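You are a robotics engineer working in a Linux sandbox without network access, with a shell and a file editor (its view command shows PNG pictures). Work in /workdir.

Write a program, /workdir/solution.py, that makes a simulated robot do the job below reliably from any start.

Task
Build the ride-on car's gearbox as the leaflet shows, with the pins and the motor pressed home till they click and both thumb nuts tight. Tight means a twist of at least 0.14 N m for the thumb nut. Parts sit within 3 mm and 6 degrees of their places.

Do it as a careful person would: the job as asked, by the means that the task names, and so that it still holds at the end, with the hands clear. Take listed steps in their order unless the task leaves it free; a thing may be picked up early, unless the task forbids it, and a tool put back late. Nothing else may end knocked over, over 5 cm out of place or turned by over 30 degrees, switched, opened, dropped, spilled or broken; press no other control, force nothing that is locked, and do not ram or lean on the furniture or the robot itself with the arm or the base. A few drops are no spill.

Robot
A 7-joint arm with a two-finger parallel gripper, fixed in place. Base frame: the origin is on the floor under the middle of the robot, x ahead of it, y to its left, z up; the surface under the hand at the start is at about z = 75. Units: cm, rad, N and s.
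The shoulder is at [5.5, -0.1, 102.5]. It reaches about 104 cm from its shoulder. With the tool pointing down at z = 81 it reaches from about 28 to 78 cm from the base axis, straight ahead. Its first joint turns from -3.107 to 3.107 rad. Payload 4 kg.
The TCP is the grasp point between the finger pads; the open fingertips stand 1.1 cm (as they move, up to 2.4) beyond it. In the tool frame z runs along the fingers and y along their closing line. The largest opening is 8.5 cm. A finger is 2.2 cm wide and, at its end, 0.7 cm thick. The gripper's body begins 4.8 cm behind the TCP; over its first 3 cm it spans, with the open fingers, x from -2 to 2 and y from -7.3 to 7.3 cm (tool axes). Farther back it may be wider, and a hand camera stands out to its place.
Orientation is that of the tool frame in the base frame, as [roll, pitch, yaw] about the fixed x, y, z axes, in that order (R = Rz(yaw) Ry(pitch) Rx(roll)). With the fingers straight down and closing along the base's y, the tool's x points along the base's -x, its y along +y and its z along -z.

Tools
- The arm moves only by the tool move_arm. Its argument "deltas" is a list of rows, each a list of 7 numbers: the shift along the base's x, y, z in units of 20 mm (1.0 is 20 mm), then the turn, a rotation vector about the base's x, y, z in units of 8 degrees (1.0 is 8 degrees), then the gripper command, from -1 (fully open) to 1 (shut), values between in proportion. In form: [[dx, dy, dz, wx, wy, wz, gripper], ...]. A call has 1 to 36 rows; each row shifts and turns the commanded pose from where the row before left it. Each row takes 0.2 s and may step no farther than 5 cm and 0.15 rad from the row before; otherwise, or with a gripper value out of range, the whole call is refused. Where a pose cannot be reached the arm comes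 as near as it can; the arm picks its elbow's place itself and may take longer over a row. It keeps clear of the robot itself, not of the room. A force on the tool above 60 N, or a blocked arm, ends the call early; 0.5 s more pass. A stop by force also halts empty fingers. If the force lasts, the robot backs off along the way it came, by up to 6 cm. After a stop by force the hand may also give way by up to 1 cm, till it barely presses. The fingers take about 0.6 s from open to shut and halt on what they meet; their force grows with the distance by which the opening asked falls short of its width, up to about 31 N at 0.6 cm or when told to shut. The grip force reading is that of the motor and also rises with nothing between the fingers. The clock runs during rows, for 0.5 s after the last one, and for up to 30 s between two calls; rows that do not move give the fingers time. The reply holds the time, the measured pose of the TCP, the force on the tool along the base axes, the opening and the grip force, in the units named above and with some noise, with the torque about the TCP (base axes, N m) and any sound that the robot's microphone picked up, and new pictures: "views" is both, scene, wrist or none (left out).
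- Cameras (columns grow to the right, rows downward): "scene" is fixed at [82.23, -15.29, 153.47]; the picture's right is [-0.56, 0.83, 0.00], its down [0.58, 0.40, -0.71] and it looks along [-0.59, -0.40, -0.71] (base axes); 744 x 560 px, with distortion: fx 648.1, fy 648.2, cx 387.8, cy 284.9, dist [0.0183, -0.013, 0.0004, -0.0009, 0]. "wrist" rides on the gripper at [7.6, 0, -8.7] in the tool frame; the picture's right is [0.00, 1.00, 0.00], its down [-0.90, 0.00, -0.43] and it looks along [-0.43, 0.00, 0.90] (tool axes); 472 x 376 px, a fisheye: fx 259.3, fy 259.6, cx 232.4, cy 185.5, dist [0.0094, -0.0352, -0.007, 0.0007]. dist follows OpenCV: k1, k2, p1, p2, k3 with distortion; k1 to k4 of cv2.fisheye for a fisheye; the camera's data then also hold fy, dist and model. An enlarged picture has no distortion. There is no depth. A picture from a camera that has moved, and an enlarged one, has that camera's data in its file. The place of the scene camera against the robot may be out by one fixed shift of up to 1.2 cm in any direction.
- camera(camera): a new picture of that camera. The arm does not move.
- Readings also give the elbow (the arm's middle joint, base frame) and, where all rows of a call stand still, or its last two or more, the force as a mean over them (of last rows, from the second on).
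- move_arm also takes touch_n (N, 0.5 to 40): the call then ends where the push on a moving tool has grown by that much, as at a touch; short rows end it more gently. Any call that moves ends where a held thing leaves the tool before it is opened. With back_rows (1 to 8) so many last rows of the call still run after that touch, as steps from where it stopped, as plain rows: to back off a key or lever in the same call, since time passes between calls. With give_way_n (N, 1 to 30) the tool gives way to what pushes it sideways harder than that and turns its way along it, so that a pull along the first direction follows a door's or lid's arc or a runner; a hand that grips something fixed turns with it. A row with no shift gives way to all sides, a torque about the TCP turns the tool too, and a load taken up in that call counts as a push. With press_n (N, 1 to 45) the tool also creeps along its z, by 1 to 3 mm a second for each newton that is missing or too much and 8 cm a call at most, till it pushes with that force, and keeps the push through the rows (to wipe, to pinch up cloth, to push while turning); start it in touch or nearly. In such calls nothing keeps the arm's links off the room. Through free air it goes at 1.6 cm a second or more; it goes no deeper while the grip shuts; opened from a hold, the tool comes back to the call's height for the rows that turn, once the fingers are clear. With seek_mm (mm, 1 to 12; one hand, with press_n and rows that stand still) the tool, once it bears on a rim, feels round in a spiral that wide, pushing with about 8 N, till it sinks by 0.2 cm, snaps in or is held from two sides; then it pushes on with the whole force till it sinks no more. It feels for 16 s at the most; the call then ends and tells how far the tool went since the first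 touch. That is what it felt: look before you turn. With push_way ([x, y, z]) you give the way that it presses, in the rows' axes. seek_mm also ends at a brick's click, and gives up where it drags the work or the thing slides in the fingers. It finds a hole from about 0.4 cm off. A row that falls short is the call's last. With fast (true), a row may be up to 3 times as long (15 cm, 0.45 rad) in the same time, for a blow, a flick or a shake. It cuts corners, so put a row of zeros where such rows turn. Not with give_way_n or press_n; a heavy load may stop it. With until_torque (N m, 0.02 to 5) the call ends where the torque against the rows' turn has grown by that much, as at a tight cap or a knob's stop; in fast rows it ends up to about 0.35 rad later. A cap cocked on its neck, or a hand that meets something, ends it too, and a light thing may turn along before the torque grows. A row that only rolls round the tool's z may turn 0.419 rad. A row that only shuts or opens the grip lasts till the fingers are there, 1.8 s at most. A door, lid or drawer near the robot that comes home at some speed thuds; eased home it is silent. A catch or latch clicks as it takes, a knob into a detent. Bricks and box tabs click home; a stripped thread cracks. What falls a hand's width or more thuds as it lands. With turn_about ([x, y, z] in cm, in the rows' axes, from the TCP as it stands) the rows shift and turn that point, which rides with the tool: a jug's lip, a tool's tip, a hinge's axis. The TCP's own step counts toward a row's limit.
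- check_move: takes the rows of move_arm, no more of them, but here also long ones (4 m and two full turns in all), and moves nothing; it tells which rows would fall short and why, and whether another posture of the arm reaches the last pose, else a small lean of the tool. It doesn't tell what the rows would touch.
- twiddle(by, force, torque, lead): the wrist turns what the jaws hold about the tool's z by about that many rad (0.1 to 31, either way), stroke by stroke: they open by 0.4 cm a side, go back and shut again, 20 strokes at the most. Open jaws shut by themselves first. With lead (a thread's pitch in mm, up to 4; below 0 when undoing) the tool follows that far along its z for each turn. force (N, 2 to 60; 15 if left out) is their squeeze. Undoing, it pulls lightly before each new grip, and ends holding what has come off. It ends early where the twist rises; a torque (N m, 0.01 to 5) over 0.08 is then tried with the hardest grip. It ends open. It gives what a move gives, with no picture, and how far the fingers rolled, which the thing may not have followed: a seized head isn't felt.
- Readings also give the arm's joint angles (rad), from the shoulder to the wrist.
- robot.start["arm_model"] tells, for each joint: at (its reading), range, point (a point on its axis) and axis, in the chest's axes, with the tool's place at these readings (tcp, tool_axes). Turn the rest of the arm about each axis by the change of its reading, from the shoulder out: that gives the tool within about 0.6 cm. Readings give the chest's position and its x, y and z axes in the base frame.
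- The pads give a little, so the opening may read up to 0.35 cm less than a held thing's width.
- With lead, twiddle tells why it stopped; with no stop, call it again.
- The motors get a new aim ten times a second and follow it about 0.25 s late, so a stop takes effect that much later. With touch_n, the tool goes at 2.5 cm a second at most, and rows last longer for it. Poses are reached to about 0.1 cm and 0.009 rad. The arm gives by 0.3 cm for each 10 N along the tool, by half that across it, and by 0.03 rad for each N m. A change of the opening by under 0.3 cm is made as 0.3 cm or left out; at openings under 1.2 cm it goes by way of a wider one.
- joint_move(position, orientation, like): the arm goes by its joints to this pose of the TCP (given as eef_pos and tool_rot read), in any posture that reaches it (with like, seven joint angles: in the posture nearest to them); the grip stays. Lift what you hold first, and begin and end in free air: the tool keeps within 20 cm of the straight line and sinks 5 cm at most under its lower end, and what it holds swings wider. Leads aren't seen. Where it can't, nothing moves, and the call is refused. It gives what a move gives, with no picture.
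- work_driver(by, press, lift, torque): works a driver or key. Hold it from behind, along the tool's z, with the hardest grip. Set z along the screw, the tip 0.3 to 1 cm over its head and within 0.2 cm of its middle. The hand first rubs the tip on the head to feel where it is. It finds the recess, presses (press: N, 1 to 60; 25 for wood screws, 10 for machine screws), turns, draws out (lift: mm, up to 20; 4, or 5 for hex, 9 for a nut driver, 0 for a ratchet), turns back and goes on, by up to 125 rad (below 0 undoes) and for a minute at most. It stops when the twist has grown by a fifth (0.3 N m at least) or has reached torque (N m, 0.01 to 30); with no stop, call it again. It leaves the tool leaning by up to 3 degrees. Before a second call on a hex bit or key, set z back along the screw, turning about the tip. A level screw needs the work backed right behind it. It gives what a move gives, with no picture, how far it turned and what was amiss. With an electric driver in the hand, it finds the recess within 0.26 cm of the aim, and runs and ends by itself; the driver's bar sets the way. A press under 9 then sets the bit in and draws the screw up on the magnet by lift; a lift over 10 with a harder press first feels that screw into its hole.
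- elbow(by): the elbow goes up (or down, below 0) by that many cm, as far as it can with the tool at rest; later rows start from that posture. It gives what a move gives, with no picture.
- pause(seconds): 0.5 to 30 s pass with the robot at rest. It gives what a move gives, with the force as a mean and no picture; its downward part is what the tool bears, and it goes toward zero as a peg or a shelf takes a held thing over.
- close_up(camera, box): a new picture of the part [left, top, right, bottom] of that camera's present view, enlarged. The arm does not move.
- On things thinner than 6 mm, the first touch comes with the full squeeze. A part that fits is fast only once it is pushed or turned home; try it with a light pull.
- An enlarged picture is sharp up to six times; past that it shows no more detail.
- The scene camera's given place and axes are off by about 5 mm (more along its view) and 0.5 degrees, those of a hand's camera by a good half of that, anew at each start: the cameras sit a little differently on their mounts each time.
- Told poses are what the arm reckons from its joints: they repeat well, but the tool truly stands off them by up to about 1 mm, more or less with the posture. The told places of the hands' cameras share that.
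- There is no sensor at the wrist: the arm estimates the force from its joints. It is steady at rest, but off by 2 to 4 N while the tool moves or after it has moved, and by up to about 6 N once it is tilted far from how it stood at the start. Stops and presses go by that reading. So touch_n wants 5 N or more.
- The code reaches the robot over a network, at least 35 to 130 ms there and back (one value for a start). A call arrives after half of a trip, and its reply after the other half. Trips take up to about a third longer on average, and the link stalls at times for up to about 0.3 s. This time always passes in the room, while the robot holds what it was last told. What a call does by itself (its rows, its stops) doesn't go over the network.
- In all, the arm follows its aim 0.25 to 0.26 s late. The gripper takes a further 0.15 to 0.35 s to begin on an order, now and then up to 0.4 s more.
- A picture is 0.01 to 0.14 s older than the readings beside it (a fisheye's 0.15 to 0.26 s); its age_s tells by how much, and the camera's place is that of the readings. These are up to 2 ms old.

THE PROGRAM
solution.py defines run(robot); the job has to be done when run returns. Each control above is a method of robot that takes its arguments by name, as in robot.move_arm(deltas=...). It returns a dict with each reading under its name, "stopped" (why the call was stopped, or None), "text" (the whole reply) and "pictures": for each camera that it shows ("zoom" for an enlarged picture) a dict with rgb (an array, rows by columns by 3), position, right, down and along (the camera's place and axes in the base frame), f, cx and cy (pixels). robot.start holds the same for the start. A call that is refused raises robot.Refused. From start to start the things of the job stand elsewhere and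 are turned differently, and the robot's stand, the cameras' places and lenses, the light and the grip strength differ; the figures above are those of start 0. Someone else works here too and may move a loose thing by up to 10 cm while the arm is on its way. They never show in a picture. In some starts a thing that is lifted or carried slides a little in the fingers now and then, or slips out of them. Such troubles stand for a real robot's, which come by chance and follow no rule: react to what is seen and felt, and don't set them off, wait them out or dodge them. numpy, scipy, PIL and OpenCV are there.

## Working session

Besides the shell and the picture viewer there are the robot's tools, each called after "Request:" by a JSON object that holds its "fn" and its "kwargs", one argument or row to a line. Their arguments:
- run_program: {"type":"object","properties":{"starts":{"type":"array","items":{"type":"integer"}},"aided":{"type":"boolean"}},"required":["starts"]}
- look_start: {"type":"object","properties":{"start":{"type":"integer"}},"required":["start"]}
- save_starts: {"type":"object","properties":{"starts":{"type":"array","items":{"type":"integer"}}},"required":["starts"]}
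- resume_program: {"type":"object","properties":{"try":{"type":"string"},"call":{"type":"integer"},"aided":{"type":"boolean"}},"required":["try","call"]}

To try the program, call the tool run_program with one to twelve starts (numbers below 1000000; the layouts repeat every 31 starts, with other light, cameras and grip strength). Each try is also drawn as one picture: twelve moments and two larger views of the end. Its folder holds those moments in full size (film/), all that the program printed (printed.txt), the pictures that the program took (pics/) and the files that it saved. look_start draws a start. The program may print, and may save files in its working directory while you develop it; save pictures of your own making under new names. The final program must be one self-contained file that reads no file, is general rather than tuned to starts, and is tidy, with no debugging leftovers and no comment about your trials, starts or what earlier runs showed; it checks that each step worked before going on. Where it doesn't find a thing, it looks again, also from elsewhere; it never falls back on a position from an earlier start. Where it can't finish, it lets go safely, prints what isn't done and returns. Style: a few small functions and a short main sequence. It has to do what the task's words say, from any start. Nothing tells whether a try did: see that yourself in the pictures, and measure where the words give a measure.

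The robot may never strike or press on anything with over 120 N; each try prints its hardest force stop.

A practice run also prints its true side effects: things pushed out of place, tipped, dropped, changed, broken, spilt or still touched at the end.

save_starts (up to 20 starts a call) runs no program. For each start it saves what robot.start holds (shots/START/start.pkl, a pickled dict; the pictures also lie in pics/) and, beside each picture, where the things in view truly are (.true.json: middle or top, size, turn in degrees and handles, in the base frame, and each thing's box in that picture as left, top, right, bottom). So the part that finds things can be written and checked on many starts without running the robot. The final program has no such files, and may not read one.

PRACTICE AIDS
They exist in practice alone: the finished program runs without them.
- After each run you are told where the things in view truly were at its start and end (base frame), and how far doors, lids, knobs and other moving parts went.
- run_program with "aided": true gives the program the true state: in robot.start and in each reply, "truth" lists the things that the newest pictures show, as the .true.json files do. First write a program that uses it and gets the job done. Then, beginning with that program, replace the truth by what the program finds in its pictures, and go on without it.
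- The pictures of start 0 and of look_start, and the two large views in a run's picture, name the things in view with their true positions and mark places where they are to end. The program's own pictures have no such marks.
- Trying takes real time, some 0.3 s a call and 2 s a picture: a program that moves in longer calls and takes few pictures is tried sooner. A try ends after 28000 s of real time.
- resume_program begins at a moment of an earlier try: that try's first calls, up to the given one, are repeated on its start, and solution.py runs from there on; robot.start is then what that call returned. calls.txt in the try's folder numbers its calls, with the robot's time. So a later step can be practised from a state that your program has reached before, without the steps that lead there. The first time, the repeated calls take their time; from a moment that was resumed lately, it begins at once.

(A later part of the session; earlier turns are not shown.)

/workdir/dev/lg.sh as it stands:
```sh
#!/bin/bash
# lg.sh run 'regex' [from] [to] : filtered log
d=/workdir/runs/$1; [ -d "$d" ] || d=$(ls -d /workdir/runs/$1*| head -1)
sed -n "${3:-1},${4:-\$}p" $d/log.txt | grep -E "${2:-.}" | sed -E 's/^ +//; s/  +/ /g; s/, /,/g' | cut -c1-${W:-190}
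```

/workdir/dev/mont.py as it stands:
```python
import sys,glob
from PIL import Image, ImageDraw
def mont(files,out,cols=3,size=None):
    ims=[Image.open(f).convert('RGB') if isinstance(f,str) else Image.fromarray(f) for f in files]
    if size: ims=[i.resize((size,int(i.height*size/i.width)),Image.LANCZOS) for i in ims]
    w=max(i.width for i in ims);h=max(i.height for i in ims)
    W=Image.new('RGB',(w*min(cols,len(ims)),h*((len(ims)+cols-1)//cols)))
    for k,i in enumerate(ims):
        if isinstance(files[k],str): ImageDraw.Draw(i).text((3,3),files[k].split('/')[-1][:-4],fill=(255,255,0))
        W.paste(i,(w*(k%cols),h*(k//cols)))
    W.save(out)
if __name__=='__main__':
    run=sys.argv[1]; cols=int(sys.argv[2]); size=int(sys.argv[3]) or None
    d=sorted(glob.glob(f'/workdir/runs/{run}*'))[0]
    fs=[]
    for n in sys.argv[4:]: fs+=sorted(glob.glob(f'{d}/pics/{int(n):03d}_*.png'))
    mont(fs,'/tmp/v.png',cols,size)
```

Request:
{"fn": "run_program", "kwargs": {
  "starts": [36,50,62,64,34,32,35,41,43,44,45,48],
  "aided": true
}}

```text
start 36: the program ran to its end; ended at 1831 s after 691 calls; force stops 0; side effects: none; picture: runs/024_start36/film.png
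truly, at the start (base frame, cm): output gear middle [34.6, -41.4, 77.4], turned 119.0 degrees; blue gear middle [41.2, -22.8, 76.4], turned -99.0 degrees; orange gear middle [39.5, -50.7, 76.4], turned -36.0 degrees; green gear middle [50.0, -36.6, 77.6], turned -62.0 degrees; gearbox cover middle [88.3, -12.1, 79.0], turned 126.0 degrees; steel pin middle [76.0, -0.8, 79.0], turned -135.0 degrees; steel pin middle [73.6, -3.2, 79.0], turned -135.0 degrees; steel pin middle [71.2, -5.6, 79.0], turned -135.0 degrees; steel pin middle [68.8, -8.0, 79.0], turned -135.0 degrees; thumb nut middle [56.2, -17.9, 77.0], turned 136.0 degrees; thumb nut middle [75.3, -27.9, 77.0], turned 85.0 degrees; drive motor middle [69.8, -39.5, 77.6], turned 117.0 degrees; gearbox case middle [61.8, -23.8, 79.9], turned -135.0 degrees; gearbox job board middle [61.9, -23.7, 77.1], turned -135.0 degrees; toy gearbox leaflet middle [69.4, -55.3, 88.3], turned -136.0 degrees
truly, at the end (base frame, cm): gearbox cover middle [61.8, -23.8, 81.0], turned -135.0 degrees; thumb nut middle [62.3, -27.7, 82.9], turned 105.0 degrees; thumb nut middle [60.7, -20.5, 82.9], turned 29.0 degrees; drive motor middle [69.8, -39.5, 77.5], turned 116.0 degrees; toy gearbox leaflet middle [69.5, -55.4, 88.3], turned -136.0 degrees; gearbox case middle [61.8, -23.8, 79.9], turned -135.0 degrees; gearbox job board middle [61.9, -23.7, 77.1], turned -135.0 degrees; test button middle [86.3, -33.9, 77.0], slid to -0.0 (shut 0.0, open 0.3); battery tester middle [89.1, -36.8, 76.5], turned -135.0 degrees; tester spring middle [89.9, -34.0, 77.5], slid to -0.0 (shut 0.0, open 0.3); rechargeable battery middle [99.9, -45.7, 75.9], turned -129.0 degrees
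truly, parts that move: test button slides from 0 (shut) to 3 (open) mm: -0 at the start, -0 to -0 on the way, -0 at the end; tester spring slides from 0 (shut) to 3 (open) mm: -0 at the start, -0 to -0 on the way, -0 at the end
orange gear: it is no longer there
orange gear: it is no longer there
orange gear: it slipped out of the fingers
green gear: it slipped out of the fingers
motor: the hand cannot get at it
motor: the hand cannot get at it
motor: the hand cannot get at it
motor: the hand cannot get at it
motor: the hand cannot get at it
motor: the hand cannot get at it
motor: the hand cannot get at it
motor: the hand cannot get at it
motor: the hand cannot get at it
motor: the hand cannot get at it
Stopped: the motor is not in place. Not done: motor

start 50: the program ran to its end; ended at 1321 s after 535 calls; force stops 0; side effects: none; picture: runs/024_start50/film.png
truly, at the start (base frame, cm): output gear middle [48.0, -33.3, 77.4], turned 37.0 degrees; blue gear middle [32.9, -40.7, 77.7], turned 53.0 degrees; orange gear middle [27.9, -35.5, 77.7], turned -81.0 degrees; green gear middle [40.8, -44.8, 77.6], turned -137.0 degrees; gearbox cover middle [80.5, -3.8, 78.8], turned 37.0 degrees; steel pin middle [72.5, 2.8, 79.0], turned -135.0 degrees; steel pin middle [70.1, 0.4, 79.0], turned -135.0 degrees; steel pin middle [67.7, -2.0, 79.0], turned -135.0 degrees; steel pin middle [65.3, -4.4, 79.0], turned -135.0 degrees; thumb nut middle [42.1, -19.3, 77.0], turned 49.0 degrees; thumb nut middle [67.9, -9.6, 77.0], turned 53.0 degrees; drive motor middle [65.0, -38.0, 77.9], turned -60.0 degrees; gearbox case middle [58.3, -20.2, 79.9], turned -135.0 degrees; gearbox job board middle [58.3, -20.1, 77.1], turned -135.0 degrees
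truly, at the end (base frame, cm): gearbox cover middle [58.3, -20.2, 81.0], turned -136.0 degrees; thumb nut middle [58.8, -24.1, 82.9], turned 4.0 degrees; thumb nut middle [57.2, -16.9, 82.9], turned -53.0 degrees; drive motor middle [53.6, -24.9, 83.8], turned 46.0 degrees; gearbox case middle [58.3, -20.2, 79.9], turned -135.0 degrees; gearbox job board middle [58.3, -20.1, 77.1], turned -135.0 degrees; toy gearbox leaflet middle [65.9, -51.8, 88.3], turned -136.0 degrees; test button middle [82.7, -30.4, 77.0], slid to -0.0 (shut 0.0, open 0.3); battery tester middle [85.6, -33.2, 76.5], turned -135.0 degrees; screwdriver middle [88.8, -16.2, 75.8], turned -115.0 degrees
truly, parts that move: test button slides from 0 (shut) to 3 (open) mm: -0 at the start, -0 to -0 on the way, -0 at the end; tester spring slides from 0 (shut) to 3 (open) mm: -0 at the start, -0 to -0 on the way, -0 at the end
motor: the hand cannot get at it

start 62: the program ran to its end; ended at 1315 s after 554 calls; force stops 0; side effects: none; picture: runs/024_start62/film.png
truly, at the start (base frame, cm): output gear middle [3.8, -67.6, 77.4], turned 161.0 degrees; blue gear middle [-2.8, -44.1, 76.5], turned 141.0 degrees; orange gear middle [13.7, -45.1, 77.7], turned 161.0 degrees; green gear middle [13.9, -55.6, 77.6], turned -42.0 degrees; gearbox cover middle [60.7, -61.4, 78.8], turned 93.0 degrees; steel pin middle [58.2, -49.3, 79.0], turned 180.0 degrees; steel pin middle [54.8, -49.3, 79.0], turned 180.0 degrees; steel pin middle [51.4, -49.3, 79.0], turned 180.0 degrees; steel pin middle [48.0, -49.3, 79.0], turned 180.0 degrees; thumb nut middle [30.7, -46.4, 77.0], turned -28.0 degrees; thumb nut middle [46.2, -41.7, 77.0], turned -146.0 degrees; drive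 motor middle [51.0, -66.9, 79.7], turned 54.0 degrees; gearbox case middle [31.9, -55.5, 79.9], turned 180.0 degrees
truly, at the end (base frame, cm): gearbox cover middle [31.9, -55.5, 81.0], turned -180.0 degrees; thumb nut middle [33.5, -52.4, 82.9], turned -39.0 degrees; thumb nut middle [29.5, -58.6, 82.9], turned 140.0 degrees; drive motor middle [25.2, -55.6, 83.8], turned 43.0 degrees; gearbox case middle [31.9, -55.5, 79.9], turned -180.0 degrees; gearbox job board middle [32.0, -55.5, 77.1], turned 180.0 degrees; toy gearbox leaflet middle [15.2, -83.2, 88.3], turned -180.0 degrees; test button middle [42.0, -80.0, 77.0], slid to -0.0 (shut 0.0, open 0.3); battery tester middle [42.0, -84.0, 76.5], turned 180.0 degrees; screwdriver middle [56.3, -74.2, 75.8], turned -160.0 degrees
truly, parts that move: test button slides from 0 (shut) to 3 (open) mm: -0 at the start, -0 to -0 on the way, -0 at the end; charger switch slides from 0 (shut) to 14 (open) mm: 0 at the start, 0 to 0 on the way, 0 at the end; tester spring slides from 0 (shut) to 3 (open) mm: -0 at the start, -0 to -0 on the way, -0 at the end

start 64: the program ran to its end; ended at 1462 s after 591 calls; force stops 0; side effects: none; picture: runs/024_start64/film.png
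truly, at the start (base frame, cm): output gear middle [47.7, -53.0, 77.4], turned 43.0 degrees; blue gear middle [40.1, -23.5, 76.4], turned 90.0 degrees; orange gear middle [51.6, -35.1, 77.7], turned -157.0 degrees; green gear middle [33.4, -30.2, 76.3], turned 89.0 degrees; gearbox cover middle [86.5, -17.2, 79.0], turned -29.0 degrees; steel pin middle [76.0, -0.8, 79.0], turned -135.0 degrees; steel pin middle [73.6, -3.2, 79.0], turned -135.0 degrees; steel pin middle [71.2, -5.6, 79.0], turned -135.0 degrees; steel pin middle [68.8, -8.0, 79.0], turned -135.0 degrees; thumb nut middle [49.4, -18.3, 77.0], turned 60.0 degrees; thumb nut middle [75.5, -5.5, 77.0], turned -90.0 degrees; drive motor middle [77.3, -26.4, 79.7], turned 35.0 degrees; gearbox case middle [61.8, -23.7, 79.9], turned -135.0 degrees; gearbox job board middle [61.9, -23.7, 77.1], turned -135.0 degrees
truly, at the end (base frame, cm): gearbox cover middle [61.9, -23.7, 81.0], turned -135.0 degrees; thumb nut middle [60.7, -20.4, 82.9], turned 27.0 degrees; thumb nut middle [62.3, -27.6, 82.9], turned -93.0 degrees; drive motor middle [57.2, -28.5, 83.8], turned 18.0 degrees; gearbox case middle [61.8, -23.7, 79.9], turned -135.0 degrees; gearbox job board middle [61.9, -23.7, 77.1], turned -135.0 degrees; toy gearbox leaflet middle [68.8, -54.7, 88.3], turned -133.0 degrees; test button middle [86.3, -33.9, 77.0], slid to -0.0 (shut 0.0, open 0.3); battery tester middle [89.1, -36.8, 76.5], turned -135.0 degrees; screwdriver middle [92.3, -19.7, 75.8], turned -115.0 degrees
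truly, parts that move: test button slides from 0 (shut) to 3 (open) mm: -0 at the start, -0 to -0 on the way, -0 at the end; tester spring slides from 0 (shut) to 3 (open) mm: -0 at the start, -0 to -0 on the way, -0 at the end; charger switch slides from 0 (shut) to 14 (open) mm: 0 at the start, 0 to 0 on the way, 0 at the end
pin 3: it slipped out of the fingers
blue gear: it slipped out of the fingers

start 34: the program ran to its end; ended at 1527 s after 577 calls; force stops 0; side effects: none; picture: runs/024_start34/film.png
truly, at the start (base frame, cm): output gear middle [37.3, -40.0, 77.1], turned 62.0 degrees; blue gear middle [50.8, -22.8, 77.7], turned 47.0 degrees; orange gear middle [58.3, -31.8, 77.7], turned 55.0 degrees; green gear middle [61.9, -12.2, 77.6], turned 49.0 degrees; gearbox cover middle [89.6, -7.8, 78.8], turned -78.0 degrees; steel pin middle [79.5, 2.8, 79.0], turned -135.0 degrees; steel pin middle [77.1, 0.4, 79.0], turned -135.0 degrees; steel pin middle [74.7, -2.0, 79.0], turned -135.0 degrees; steel pin middle [72.3, -4.5, 79.0], turned -135.0 degrees; thumb nut middle [63.4, -5.1, 77.0], turned -154.0 degrees; thumb nut middle [75.1, -10.0, 77.0], turned 93.0 degrees; drive motor middle [56.4, -9.7, 79.7], turned 37.0 degrees
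truly, at the end (base frame, cm): gearbox cover middle [65.4, -20.2, 81.0], turned -135.0 degrees; thumb nut middle [65.8, -24.1, 82.9], turned 159.0 degrees; thumb nut middle [64.2, -16.9, 82.9], turned 18.0 degrees; drive motor middle [60.7, -25.0, 83.8], turned 37.0 degrees; gearbox case middle [65.3, -20.2, 79.9], turned -135.0 degrees; gearbox job board middle [65.4, -20.2, 77.1], turned -135.0 degrees; toy gearbox leaflet middle [67.6, -55.2, 88.3], turned -137.0 degrees; test button middle [89.8, -30.4, 77.0], slid to -0.0 (shut 0.0, open 0.3); battery tester middle [92.6, -33.2, 76.5], turned -135.0 degrees; screwdriver middle [95.9, -16.2, 75.8], turned -115.0 degrees
truly, parts that move: test button slides from 0 (shut) to 3 (open) mm: -0 at the start, -0 to -0 on the way, -0 at the end; tester spring slides from 0 (shut) to 3 (open) mm: -0 at the start, -0 to -0 on the way, -0 at the end
blue gear: it is no longer there
cover: it slipped out of the fingers

start 32: the program ran to its end; ended at 1482 s after 596 calls; force stops 0; side effects: none; picture: runs/024_start32/film.png
truly, at the start (base frame, cm): output gear middle [26.9, -32.9, 77.4], turned -111.0 degrees; blue gear middle [33.2, -16.6, 77.7], turned -9.0 degrees; orange gear middle [38.8, -27.6, 77.7], turned -50.0 degrees; green gear middle [56.4, -24.5, 77.6], turned 106.0 degrees; gearbox cover middle [73.3, -8.2, 79.0], turned -88.0 degrees; steel pin middle [61.9, 6.3, 79.0], turned -135.0 degrees; steel pin middle [59.5, 3.9, 79.0], turned -135.0 degrees; steel pin middle [57.1, 1.5, 79.0], turned -135.0 degrees; steel pin middle [54.7, -0.9, 79.0], turned -135.0 degrees; thumb nut middle [40.0, -4.8, 77.0], turned 176.0 degrees; thumb nut middle [60.5, 12.1,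 77.0], turned 173.0 degrees; drive motor middle [59.5, -2.2, 79.7], turned 24.0 degrees; gearbox case middle [47.7, -16.7, 79.9], turned -135.0 degrees; gearbox job board middle [47.7, -16.6, 77.1], turned -135.0 degrees
truly, at the end (base frame, cm): gearbox cover middle [47.7, -16.7, 81.0], turned -135.0 degrees; thumb nut middle [48.2, -20.6, 82.9], turned 113.0 degrees; thumb nut middle [46.6, -13.4, 82.9], turned 172.0 degrees; drive motor middle [43.0, -21.5, 83.8], turned 3.0 degrees; gearbox case middle [47.7, -16.7, 79.9], turned -135.0 degrees; gearbox job board middle [47.7, -16.6, 77.1], turned -135.0 degrees; toy gearbox leaflet middle [50.2, -50.5, 88.3], turned -136.0 degrees; test button middle [72.1, -26.9, 77.0], slid to -0.0 (shut 0.0, open 0.3); tester spring middle [75.8, -26.9, 77.5], slid to -0.0 (shut 0.0, open 0.3); battery tester middle [75.0, -29.7, 76.5], turned -135.0 degrees; screwdriver middle [78.2, -12.7, 75.8], turned -115.0 degrees
truly, parts that move: test button slides from 0 (shut) to 3 (open) mm: -0 at the start, -0 to -0 on the way, -0 at the end; tester spring slides from 0 (shut) to 3 (open) mm: -0 at the start, -0 to -0 on the way, -0 at the end
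orange gear: it is no longer there

start 35: the program ran to its end; ended at 1334 s after 557 calls; force stops 0; side effects: none; picture: runs/024_start35/film.png
truly, at the start (base frame, cm): output gear middle [29.8, -42.1, 77.4], turned -170.0 degrees; blue gear middle [14.2, -32.6, 76.4], turned -107.0 degrees; orange gear middle [56.7, -24.3, 77.7], turned -69.0 degrees; green gear middle [27.6, -14.8, 76.3], turned -113.0 degrees; gearbox cover middle [71.8, 4.2, 78.8], turned 53.0 degrees; steel pin middle [61.9, 6.3, 79.0], turned -135.0 degrees; steel pin middle [59.5, 3.9, 79.0], turned -135.0 degrees; steel pin middle [57.1, 1.5, 79.0], turned -135.0 degrees; steel pin middle [54.7, -0.9, 79.0], turned -135.0 degrees; thumb nut middle [61.6, -4.0, 77.0], turned 99.0 degrees; thumb nut middle [42.0, -7.8, 77.0], turned 157.0 degrees; drive motor middle [65.1, -14.4, 79.7], turned 35.0 degrees; gearbox case middle [47.7, -16.7, 79.9], turned -135.0 degrees; gearbox job board middle [47.7, -16.6, 77.1], turned -135.0 degrees; test button middle [72.1, -26.9, 77.0], slid to -0.0 (shut 0.0, open 0.3); toy gearbox leaflet middle [49.3, -53.4, 88.3], turned -135.0 degrees
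truly, at the end (base frame, cm): gearbox cover middle [47.7, -16.7, 81.0], turned -135.0 degrees; thumb nut middle [46.5, -13.4, 82.9], turned 20.0 degrees; thumb nut middle [48.1, -20.6, 82.9], turned 108.0 degrees; drive motor middle [43.0, -21.5, 83.8], turned 3.0 degrees; gearbox case middle [47.6, -16.7, 79.9], turned -135.0 degrees; gearbox job board middle [47.7, -16.6, 77.1], turned -135.0 degrees; test button middle [72.1, -26.9, 77.0], slid to -0.0 (shut 0.0, open 0.3); toy gearbox leaflet middle [49.3, -53.4, 88.3], turned -135.0 degrees; battery tester middle [75.0, -29.7, 76.5], turned -135.0 degrees; screwdriver middle [78.2, -12.7, 75.8], turned -115.0 degrees
truly, parts that move: test button slides from 0 (shut) to 3 (open) mm: -0 at the start, -0 to -0 on the way, -0 at the end; tester spring slides from 0 (shut) to 3 (open) mm: -0 at the start, -0 to -0 on the way, -0 at the end
cover: it slipped out of the fingers

start 41: the program ran to its end; ended at 1280 s after 516 calls; force stops 0; side effects: none; picture: runs/024_start41/film.png
truly, at the start (base frame, cm): output gear middle [32.4, -35.1, 77.1], turned 60.0 degrees; blue gear middle [38.1, -15.9, 77.7], turned -176.0 degrees; orange gear middle [54.8, -29.6, 77.7], turned -67.0 degrees; green gear middle [48.7, -23.3, 77.6], turned 101.0 degrees; gearbox cover middle [81.5, -2.7, 78.8], turned -93.0 degrees; steel pin middle [72.5, 9.8, 79.0], turned -135.0 degrees; steel pin middle [70.1, 7.4, 79.0], turned -135.0 degrees; steel pin middle [67.7, 5.0, 79.0], turned -135.0 degrees; steel pin middle [65.3, 2.6, 79.0], turned -135.0 degrees; thumb nut middle [67.2, -16.8, 77.0], turned -104.0 degrees; thumb nut middle [61.0, -21.6, 77.0], turned 139.0 degrees; drive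 motor middle [57.6, -1.8, 79.7], turned 105.0 degrees; gearbox case middle [58.3, -13.1, 79.9], turned -135.0 degrees; gearbox job board middle [58.3, -13.1, 77.1], turned -135.0 degrees
truly, at the end (base frame, cm): gearbox cover middle [58.3, -13.1, 81.0], turned -135.0 degrees; thumb nut middle [58.8, -17.0, 82.9], turned -137.0 degrees; thumb nut middle [57.2, -9.8, 82.9], turned 135.0 degrees; drive motor middle [53.6, -17.9, 83.8], turned 62.0 degrees; gearbox case middle [58.3, -13.1, 79.9], turned -135.0 degrees; gearbox job board middle [58.3, -13.1, 77.1], turned -135.0 degrees; toy gearbox leaflet middle [64.0, -45.3, 88.3], turned -137.0 degrees; test button middle [82.7, -23.3, 77.0], slid to -0.0 (shut 0.0, open 0.3); battery tester middle [85.6, -26.1, 76.5], turned -135.0 degrees; screwdriver middle [88.8, -9.1, 75.8], turned -115.0 degrees
truly, parts that move: test button slides from 0 (shut) to 3 (open) mm: -0 at the start, -0 to -0 on the way, -0 at the end; tester spring slides from 0 (shut) to 3 (open) mm: -0 at the start, -0 to -0 on the way, -0 at the end

start 43: the program ran to its end; ended at 1257 s after 509 calls; force stops 0; side effects: none; picture: runs/024_start43/film.png
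truly, at the start (base frame, cm): output gear middle [35.8, -38.7, 77.1], turned -150.0 degrees; blue gear middle [41.6, -18.0, 77.7], turned -20.0 degrees; orange gear middle [44.2, -27.5, 77.7], turned 162.0 degrees; green gear middle [26.9, -23.9, 77.6], turned 49.0 degrees; gearbox cover middle [78.5, -2.4, 79.0], turned 171.0 degrees; steel pin middle [68.9, 13.4, 79.0], turned -135.0 degrees; steel pin middle [66.5, 11.0, 79.0], turned -135.0 degrees; steel pin middle [64.1, 8.6, 79.0], turned -135.0 degrees; steel pin middle [61.7, 6.2, 79.0], turned -135.0 degrees; thumb nut middle [47.7, -4.1, 77.0], turned -52.0 degrees; thumb nut middle [51.5, 4.3, 77.0], turned 157.0 degrees; drive motor middle [68.7, 6.7, 79.7], turned -108.0 degrees; toy gearbox leaflet middle [60.9, -40.6, 88.3], turned -137.0 degrees; gearbox case middle [54.7, -9.6, 79.9], turned -135.0 degrees; gearbox job board middle [54.8, -9.5, 77.1], turned -135.0 degrees
truly, at the end (base frame, cm): gearbox cover middle [54.8, -9.6, 81.0], turned -135.0 degrees; thumb nut middle [55.3, -13.5, 82.9], turned -80.0 degrees; thumb nut middle [53.7, -6.3, 82.9], turned 80.0 degrees; drive motor middle [50.1, -14.4, 83.8], turned 180.0 degrees; gearbox case middle [54.8, -9.6, 79.9], turned -135.0 degrees; gearbox job board middle [54.8, -9.5, 77.1], turned -135.0 degrees; toy gearbox leaflet middle [60.9, -40.6, 88.3], turned -137.0 degrees; test button middle [79.2, -19.8, 77.0], slid to -0.0 (shut 0.0, open 0.3); tester spring middle [82.8, -19.8, 77.5], slid to -0.0 (shut 0.0, open 0.3); battery tester middle [82.0, -22.6, 76.5], turned -135.0 degrees; tester needle middle [84.2, -23.5, 76.9], turned to 0.0 degrees (shut 0.0, open 85.0); screwdriver middle [85.3, -5.6, 75.8], turned -115.0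 degrees
truly, parts that move: test button slides from 0 (shut) to 3 (open) mm: -0 at the start, -0 to -0 on the way, -0 at the end; tester spring slides from 0 (shut) to 3 (open) mm: -0 at the start, -0 to -0 on the way, -0 at the end; tester needle turns from 0 (shut) to 85 (open) degrees: 0 at the start, 0 to 0 on the way, 0 at the end

start 44: the program ran to its end; ended at 1434 s after 590 calls; force stops 0; side effects: none; picture: runs/024_start44/film.png
truly, at the start (base frame, cm): output gear middle [46.2, -52.7, 77.4], turned 64.0 degrees; blue gear middle [73.4, -27.0, 77.7], turned -97.0 degrees; orange gear middle [52.8, -33.7, 77.7], turned 35.0 degrees; green gear middle [37.3, -43.8, 77.6], turned -63.0 degrees; gearbox cover middle [87.5, -5.6, 78.8], turned -47.0 degrees; steel pin middle [76.0, -0.8, 79.0], turned -135.0 degrees; steel pin middle [73.6, -3.2, 79.0], turned -135.0 degrees; steel pin middle [71.2, -5.6, 79.0], turned -135.0 degrees; steel pin middle [68.8, -8.0, 79.0], turned -135.0 degrees; thumb nut middle [44.2, -19.5, 76.1], turned 42.0 degrees; thumb nut middle [46.9, -28.3, 77.0], turned 23.0 degrees; drive motor middle [54.6, -17.5, 79.7], turned 66.0 degrees
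truly, at the end (base frame, cm): gearbox cover middle [61.8, -23.8, 81.0], turned -135.0 degrees; thumb nut middle [60.7, -20.4, 82.9], turned -86.0 degrees; thumb nut middle [62.3, -27.6, 82.9], turned -97.0 degrees; drive motor middle [57.1, -28.6, 83.8], turned 43.0 degrees; gearbox case middle [61.8, -23.8, 79.9], turned -135.0 degrees; gearbox job board middle [61.9, -23.7, 77.1], turned -135.0 degrees; toy gearbox leaflet middle [65.9, -56.1, 88.3], turned -134.0 degrees; test button middle [86.3, -33.9, 77.0], slid to -0.0 (shut 0.0, open 0.3); battery tester middle [89.1, -36.8, 76.5], turned -135.0 degrees; screwdriver middle [92.3, -19.7, 75.8], turned -115.0 degrees
truly, parts that move: test button slides from 0 (shut) to 3 (open) mm: -0 at the start, -0 to -0 on the way, -0 at the end; charger switch slides from 0 (shut) to 14 (open) mm: 0 at the start, 0 to 0 on the way, 0 at the end; tester spring slides from 0 (shut) to 3 (open) mm: -0 at the start, -0 to -0 on the way, -0 at the end
pin 3: it slipped out of the fingers

start 45: the program ran to its end; ended at 1459 s after 587 calls; force stops 0; side effects: none; picture: runs/024_start45/film.png
truly, at the start (base frame, cm): output gear middle [4.0, -57.6, 77.4], turned 93.0 degrees; blue gear middle [33.4, -34.9, 77.7], turned 148.0 degrees; orange gear middle [-0.3, -43.3, 77.7], turned 63.0 degrees; green gear middle [17.0, -57.4, 77.6], turned -75.0 degrees; gearbox cover middle [47.2, -59.3, 78.8], turned -9.0 degrees; steel pin middle [58.2, -39.3, 79.0], turned 180.0 degrees; steel pin middle [54.8, -39.3, 79.0], turned 180.0 degrees; steel pin middle [51.4, -39.3, 79.0], turned 180.0 degrees; steel pin middle [48.0, -39.3, 79.0], turned 180.0 degrees; thumb nut middle [63.8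, -43.4, 77.0], turned -102.0 degrees; thumb nut middle [34.6, -54.0, 77.0], turned -15.0 degrees; drive motor middle [11.4, -37.9, 79.7], turned 108.0 degrees; gearbox case middle [31.9, -45.5, 79.9], turned 180.0 degrees; gearbox job board middle [32.0, -45.5, 77.1], turned 180.0 degrees; toy gearbox leaflet middle [15.0, -73.0, 88.3], turned 180.0 degrees; test button middle [42.0, -70.0, 77.0], slid to -0.0 (shut 0.0, open 0.3)
truly, at the end (base frame, cm): gearbox cover middle [31.9, -45.5, 81.0], turned -180.0 degrees; thumb nut middle [29.6, -48.6, 82.9], turned 172.0 degrees; thumb nut middle [33.5, -42.4, 82.9], turned -43.0 degrees; drive motor middle [25.2, -45.6, 83.8], turned 93.0 degrees; gearbox case middle [31.9, -45.5, 79.9], turned -180.0 degrees; gearbox job board middle [32.0, -45.5, 77.1], turned 180.0 degrees; toy gearbox leaflet middle [15.0, -73.0, 88.3], turned 180.0 degrees; test button middle [42.0, -70.0, 77.0], slid to -0.0 (shut 0.0, open 0.3); battery tester middle [42.0, -74.0, 76.5], turned 180.0 degrees; screwdriver middle [56.7, -64.7, 75.8], turned -156.0 degrees
truly, parts that move: test button slides from 0 (shut) to 3 (open) mm: -0 at the start, -0 to -0 on the way, -0 at the end; tester spring slides from 0 (shut) to 3 (open) mm: -0 at the start, -0 to -0 on the way, -0 at the end
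pin 1: it slipped out of the fingers
cover: it slipped out of the fingers
cover: the fingers met something

start 48: the program ran to its end; ended at 1294 s after 523 calls; force stops 0; side effects: none; picture: runs/024_start48/film.png
truly, at the start (base frame, cm): output gear middle [27.6, -52.8, 76.9], turned 59.0 degrees; blue gear middle [43.3, -37.9, 77.7], turned 129.0 degrees; orange gear middle [55.7, -35.2, 77.7], turned -11.0 degrees; green gear middle [39.1, -53.9, 77.6], turned -134.0 degrees; gearbox cover middle [69.4, -15.1, 78.8], turned -158.0 degrees; steel pin middle [65.4, -4.3, 79.0], turned -135.0 degrees; steel pin middle [63.0, -6.7, 79.0], turned -135.0 degrees; steel pin middle [60.6, -9.1, 79.0], turned -135.0 degrees; steel pin middle [58.2, -11.5, 79.0], turned -135.0 degrees; thumb nut middle [77.1, -22.4, 76.0], turned 64.0 degrees; thumb nut middle [63.4, -1.7, 77.0], turned 59.0 degrees; drive motor middle [46.7, -50.5, 79.7], turned 122.0 degrees; gearbox case middle [51.2, -27.3, 79.9], turned -135.0 degrees; gearbox job board middle [51.3, -27.2, 77.1], turned -135.0 degrees
truly, at the end (base frame, cm): gearbox cover middle [51.2, -27.3, 81.0], turned -135.0 degrees; thumb nut middle [50.1, -24.0, 82.9], turned -36.0 degrees; thumb nut middle [51.7, -31.2, 82.9], turned 7.0 degrees; drive motor middle [46.5, -32.1, 83.8], turned 109.0 degrees; gearbox case middle [51.2, -27.3, 79.9], turned -135.0 degrees; gearbox job board middle [51.3, -27.2, 77.1], turned -135.0 degrees; toy gearbox leaflet middle [57.7, -59.2, 88.3], turned -136.0 degrees; test button middle [75.7, -37.5, 77.0], slid to -0.0 (shut 0.0, open 0.3); tester spring middle [79.3, -37.5, 77.5], slid to -0.0 (shut 0.0, open 0.3); battery tester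 middle [78.5, -40.3, 76.5], turned -135.0 degrees; tester needle middle [80.6, -41.2, 76.9], turned to 0.0 degrees (shut 0.0, open 85.0); screwdriver middle [81.7, -23.2, 75.8], turned -115.0 degrees
truly, parts that move: test button slides from 0 (shut) to 3 (open) mm: -0 at the start, -0 to -0 on the way, -0 at the end; tester spring slides from 0 (shut) to 3 (open) mm: -0 at the start, -0 to -0 on the way, -0 at the end; charger switch slides from 0 (shut) to 14 (open) mm: 0 at the start, 0 to 0 on the way, 0 at the end; tester needle turns from 0 (shut) to 85 (open) degrees: 0 at the start, 0 to 0 on the way, 0 at the end
```

```bash
cd /workdir; W=220 dev/lg.sh 024_start36 'choose_grasp|pick|=====|SETBACK|check|inspect|!|set_down|DROP|end,' | awk '/===== motor/{f=1} f' | head -40; echo; W=220 dev/lg.sh 024_start50 'choose_grasp|pick|=====|SETBACK|check|inspect|!|lower|gap|set_down|DROP|end,' | awk '/===== motor/{f=1} f' | head -40; W=220 dev/lg.sh 024_start36 'inspect.*motor' | head -3;  W=220 dev/lg.sh 024_start50 'inspect.*motor' | head -3
```

```text
1559 #583 ===== motor
1576 #589 inspect True motor [5.69,14.24,-1.0] t50.2 y94.7 ERR@589 [0.0,-0.1,-0.0] tilt 50/49 
1576 #589 choose_grasp none 
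1576 #589 pick SETBACK the hand cannot get at it
1576 #589 attempt SETBACK the hand cannot get at it
1603 #599 inspect True motor [5.68,14.24,-1.05] t49.7 y94.4 ERR@599 [0.0,-0.0,-0.0] tilt 50/49 
1603 #599 choose_grasp none 
1603 #599 pick SETBACK the hand cannot get at it
1603 #599 attempt SETBACK the hand cannot get at it
1630 #610 inspect True motor [5.69,14.29,-0.99] t49.9 y94.6 ERR@610 [0.1,-0.1,0.0] tilt 50/49 
1630 #610 choose_grasp none 
1630 #610 pick SETBACK the hand cannot get at it
1630 #610 attempt SETBACK the hand cannot get at it
1656 #620 inspect True motor [5.69,14.26,-1.01] t50.3 y94.7 ERR@620 [0.0,-0.1,-0.0] tilt 50/49 
1656 #620 choose_grasp none 
1656 #620 pick SETBACK the hand cannot get at it
1656 #620 attempt SETBACK the hand cannot get at it
1682 #630 inspect True motor [5.7,14.26,-1.01] t50.2 y94.7 ERR@630 [0.0,-0.1,-0.0] tilt 50/49 
1682 #630 choose_grasp none 
1682 #630 pick SETBACK the hand cannot get at it
1682 #630 attempt SETBACK the hand cannot get at it
1710 #641 inspect True motor [5.68,14.26,-1.02] t50.2 y94.7 ERR@641 [0.1,-0.1,-0.0] tilt 50/49 
1710 #641 choose_grasp none 
1710 #641 pick SETBACK the hand cannot get at it
1710 #641 attempt SETBACK the hand cannot get at it
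1737 #651 inspect True motor [5.69,14.28,-1.02] t49.9 y94.6 ERR@651 [0.1,-0.1,-0.0] tilt 50/49 
1737 #651 choose_grasp none 
1737 #651 pick SETBACK the hand cannot get at it
1737 #651 attempt SETBACK the hand cannot get at it
1763 #661 inspect True motor [5.67,14.27,-1.04] t50.0 y94.5 ERR@661 [0.1,-0.1,-0.0] tilt 50/49 
1763 #661 choose_grasp none 
1763 #661 pick SETBACK the hand cannot get at it
1763 #661 attempt SETBACK the hand cannot get at it
1790 #672 inspect True motor [5.66,14.29,-1.03] t49.8 y94.6 ERR@672 [0.1,-0.1,-0.0] tilt 50/49 
1790 #672 choose_grasp none 
1790 #672 pick SETBACK the hand cannot get at it
1790 #672 attempt SETBACK the hand cannot get at it
1816 #683 inspect True motor [5.7,14.27,-1.04] t50.4 y94.9 ERR@683 [0.1,-0.1,-0.0] tilt 50/49 
1816 #683 choose_grasp none 
1816 #683 pick SETBACK the hand cannot get at it

1211 #477 ===== motor
1229 #483 inspect True motor [7.78,15.36,-1.22] t37.4 y91.5 ERR@483 [0.1,-0.1,-0.0] tilt 38/38 
1229 #483 choose_grasp none 
1229 #483 pick SETBACK the hand cannot get at it
1229 #483 attempt SETBACK the hand cannot get at it
1256 #493 inspect True motor [7.79,15.34,-1.19] t37.4 y91.5 ERR@493 [0.1,-0.0,0.0] tilt 37/38 
1256 #493 choose_grasp motor cost 10.13 lean 84 slant 47 w 2.8 at [-1.02,0.0,5.06] twist -14 
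1273 #498 pick w 2.75 hand [-5.04,-0.0,1.6] ax [0.995,0.0,-0.105] 
1287 #506 measure_gap hand [-5.2,-0.0,1.47] ax [0.998,0.004,-0.057] ERR@506 [0.0,0.0,-0.1] tilt 1/1 
1300 #518 lower 1.05 of 1.00 off [0.0,-0.02] lag 0.01 F [1.4,0.8,2.5] 
1305 #522 lower 1.81 of 1.75 off [-0.02,0.01] lag 0.02 F [1.2,2.0,1.0] 
1308 #526 ! heard: snap
1310 #526 lower 1.96 of 2.15 off [0.04,0.03] lag 1.00 F [0.2,2.4,20.8] CLICK 
1314 #531 check [6.64,0.08,3.92] t0.2 y31.8 left -0.07 off [-0.01,0.01] ERR@531 [0.0,0.0,-0.1] tilt 0/0 
1321 #535 end,real 3028 s TODO []
110 #32 inspect False motor [1.63,-16.13,-0.66] t51.1 y-171.4 ERR@32 [-18.9,28.2,0.3] tilt 51/48 
183 #46 inspect True motor [5.56,14.31,-1.06] t49.5 y93.9 ERR@46 [-0.0,-0.1,-0.1] tilt 49/48 
1576 #589 inspect True motor [5.69,14.24,-1.0] t50.2 y94.7 ERR@589 [0.0,-0.1,-0.0] tilt 50/49 
98 #28 inspect True motor [7.84,15.36,-1.18] t37.4 y91.1 ERR@28 [0.1,-0.1,-0.0] tilt 37/38 
1229 #483 inspect True motor [7.78,15.36,-1.22] t37.4 y91.5 ERR@483 [0.1,-0.1,-0.0] tilt 38/38 
1256 #493 inspect True motor [7.79,15.34,-1.19] t37.4 y91.5 ERR@493 [0.1,-0.0,0.0] tilt 37/38 
```

View /workdir/runs/024_start36/film.png

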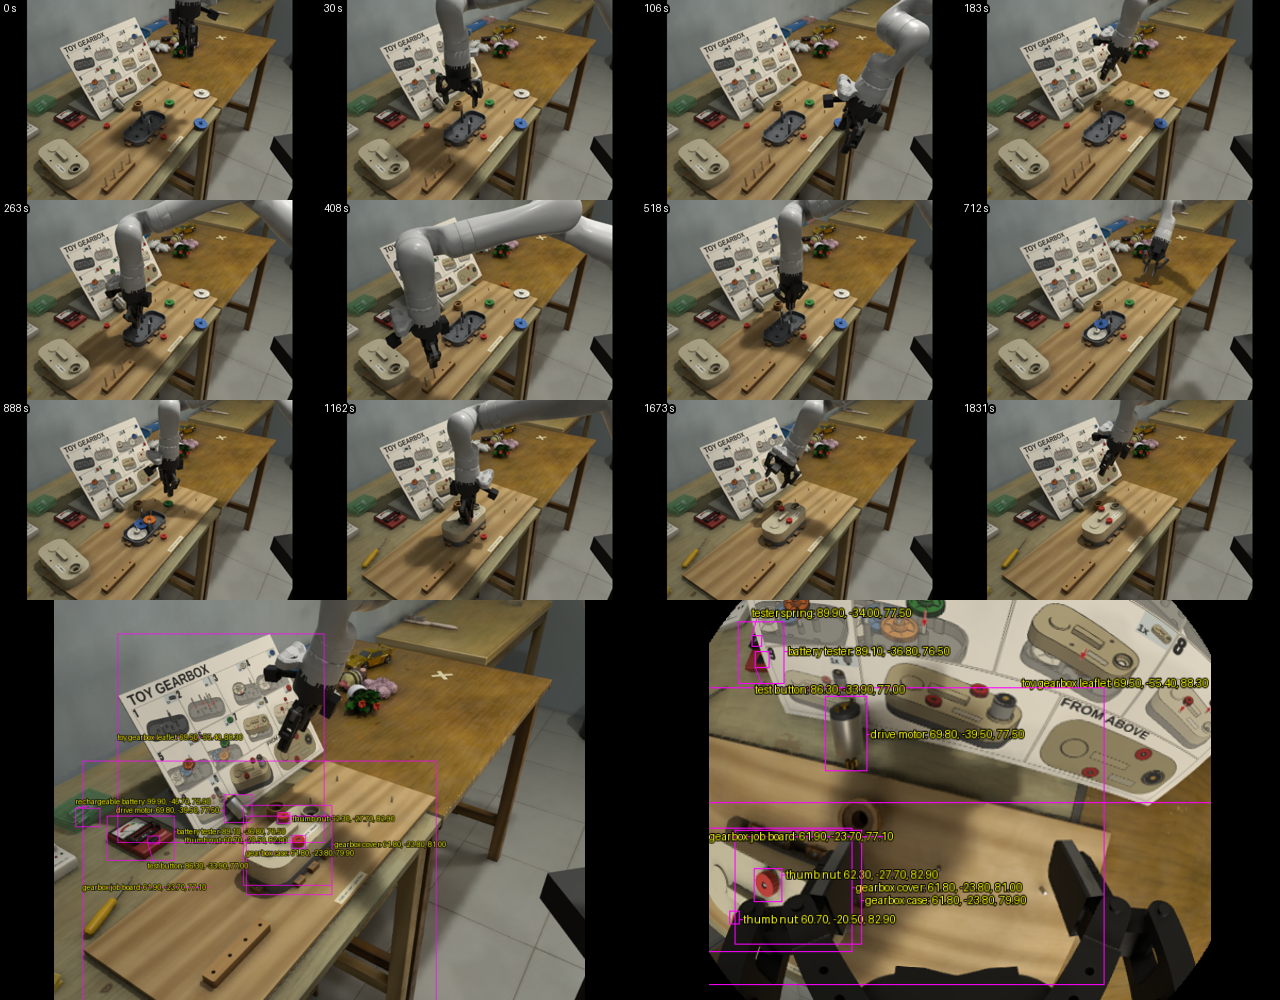

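```bash
cd /workdir/dev; cat off.py | head -70; cat b_mot.py | head -50
```

```text
"offline helpers"
import sys,glob,pickle,os,time,numpy as np,cv2
os.system('cat /workdir/dev/src/*.py > /workdir/dev/clean.py')
sys.path[:0]=['/workdir/dev','/workdir']
from clean import *
import clean
from mont import mont
_h=open('/workdir/dev/hooks.py').read(); exec(_h[_h.index('def state'):_h.index('def save')])
def rd(x,k=2): return np.round(np.asarray(x,float),k).tolist()
def rundir(r): return sorted(glob.glob(f'/workdir/runs/{r}'+('' if 'start' in r else '*')))[0]
class Fake:
    def __init__(s,st): s.start={**st['reply'],'pictures':st['lenses']}
def cell_of(st):
    c=Cell(Fake(st)); c.B=restore(c,st); return c
def load(r,name): return pickle.load(open(f'{rundir(r)}/{name}.pkl','rb'))
def view(r,i,c):
    d=load(r,'v%04d'%i); p=d['picture']; p['rgb']=cv2.imdecode(p['rgb'],1); v=View(p,c.arm.cameras[d['name']],d['tool'],d['width']); v.id=i; return v
def draw(v,bodies,world,crop=None):
    im=v.picture['rgb'].copy()
    for b,col in zip(bodies,[(255,0,255),(0,255,255),(255,255,0)]*9):
        if b.pose is None: continue
        T=b.where(v.tool); l,n=v.edges(b.shape,T,[w for w in world if w is not b])
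        for p in v.project(apply(T,l))[0] if len(l) else []: cv2.circle(im,tuple(np.round(p*16).astype(int)),11,col,-1,cv2.LINE_AA,4)
    if crop:
        (u,),(s,)=v.project(point(bodies[0].where(v.tool),bodies[0].shape.centre)); h=int(crop/s); im=cv2.getRectSubPix(im,(2*h,2*h),tuple(map(float,u))); im=cv2.resize(im,(472,472))
    h,w=im.shape[:2]
    return im if w==472 else cv2.resize(im[:,(w-h)//2:(w+h)//2],(472,472),interpolation=cv2.INTER_AREA)
def show(r,n,when='after',crop=None):
    f=load(r,'f%03d'%n); c=cell_of(f[when]); bs=[c.B[k] for k in (f['spreads'] if f['kind']=='fit' else [f['body']]) if k in c.B]
    return [draw(view(r,i,c),bs,c.world,crop) for i in f['views']]
if __name__=='__main__':
    ims=[]; 
    for a in sys.argv[3:]:
        if 'start' in a: r=a
        else: ims+=show(r,int(a))
    mont(ims,'/tmp/v.png',int(sys.argv[1]),int(sys.argv[2]) or None)
from b_insp import *
def job(r):
    D=load(r,'data'); c=cell_of(D['state']); views=[view(r,i,c) for i in D['overview']]; out=[]
    for pin, hole in zip(c.pins, RACK): pin.pose = c.board.pose @ pose((*hole, 0))
    for x in pickle.load(open('/tmp/insp.pkl','rb')):
        if x[0]==r[9:] and x[1] not in('motor','pin 1'): c.B[x[1]].pose=x[8]
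    p=c.B['motor']; t=time.time(); n=[]; T=np.array(D['parts']['motor']['truth']['centre'])
    def cnt(*a,**k): s=examine(*a,**k); n.append((s,norm(p.centre-T),rd(point(inv(c.case.pose),p.centre),0),round(np.degrees(tilt(p.pose))))); return s
    clean.examine=cnt
    p.pose=survey(c,views,p)[0]
    print(r[9:],'%.1f'%(99 if p.pose is None else norm(p.centre-T)),len(n),'%.0fs'%(time.time()-t),*['%s%.2f%s%d'%('*'*int(e<1.5),s,str(w).replace('.0','').replace(' ',''),tl) for s,e,w,tl in n[1::2][:5]],flush=True)
if __name__=='__main__': Pool(2).map(job,RUNS,1)
```

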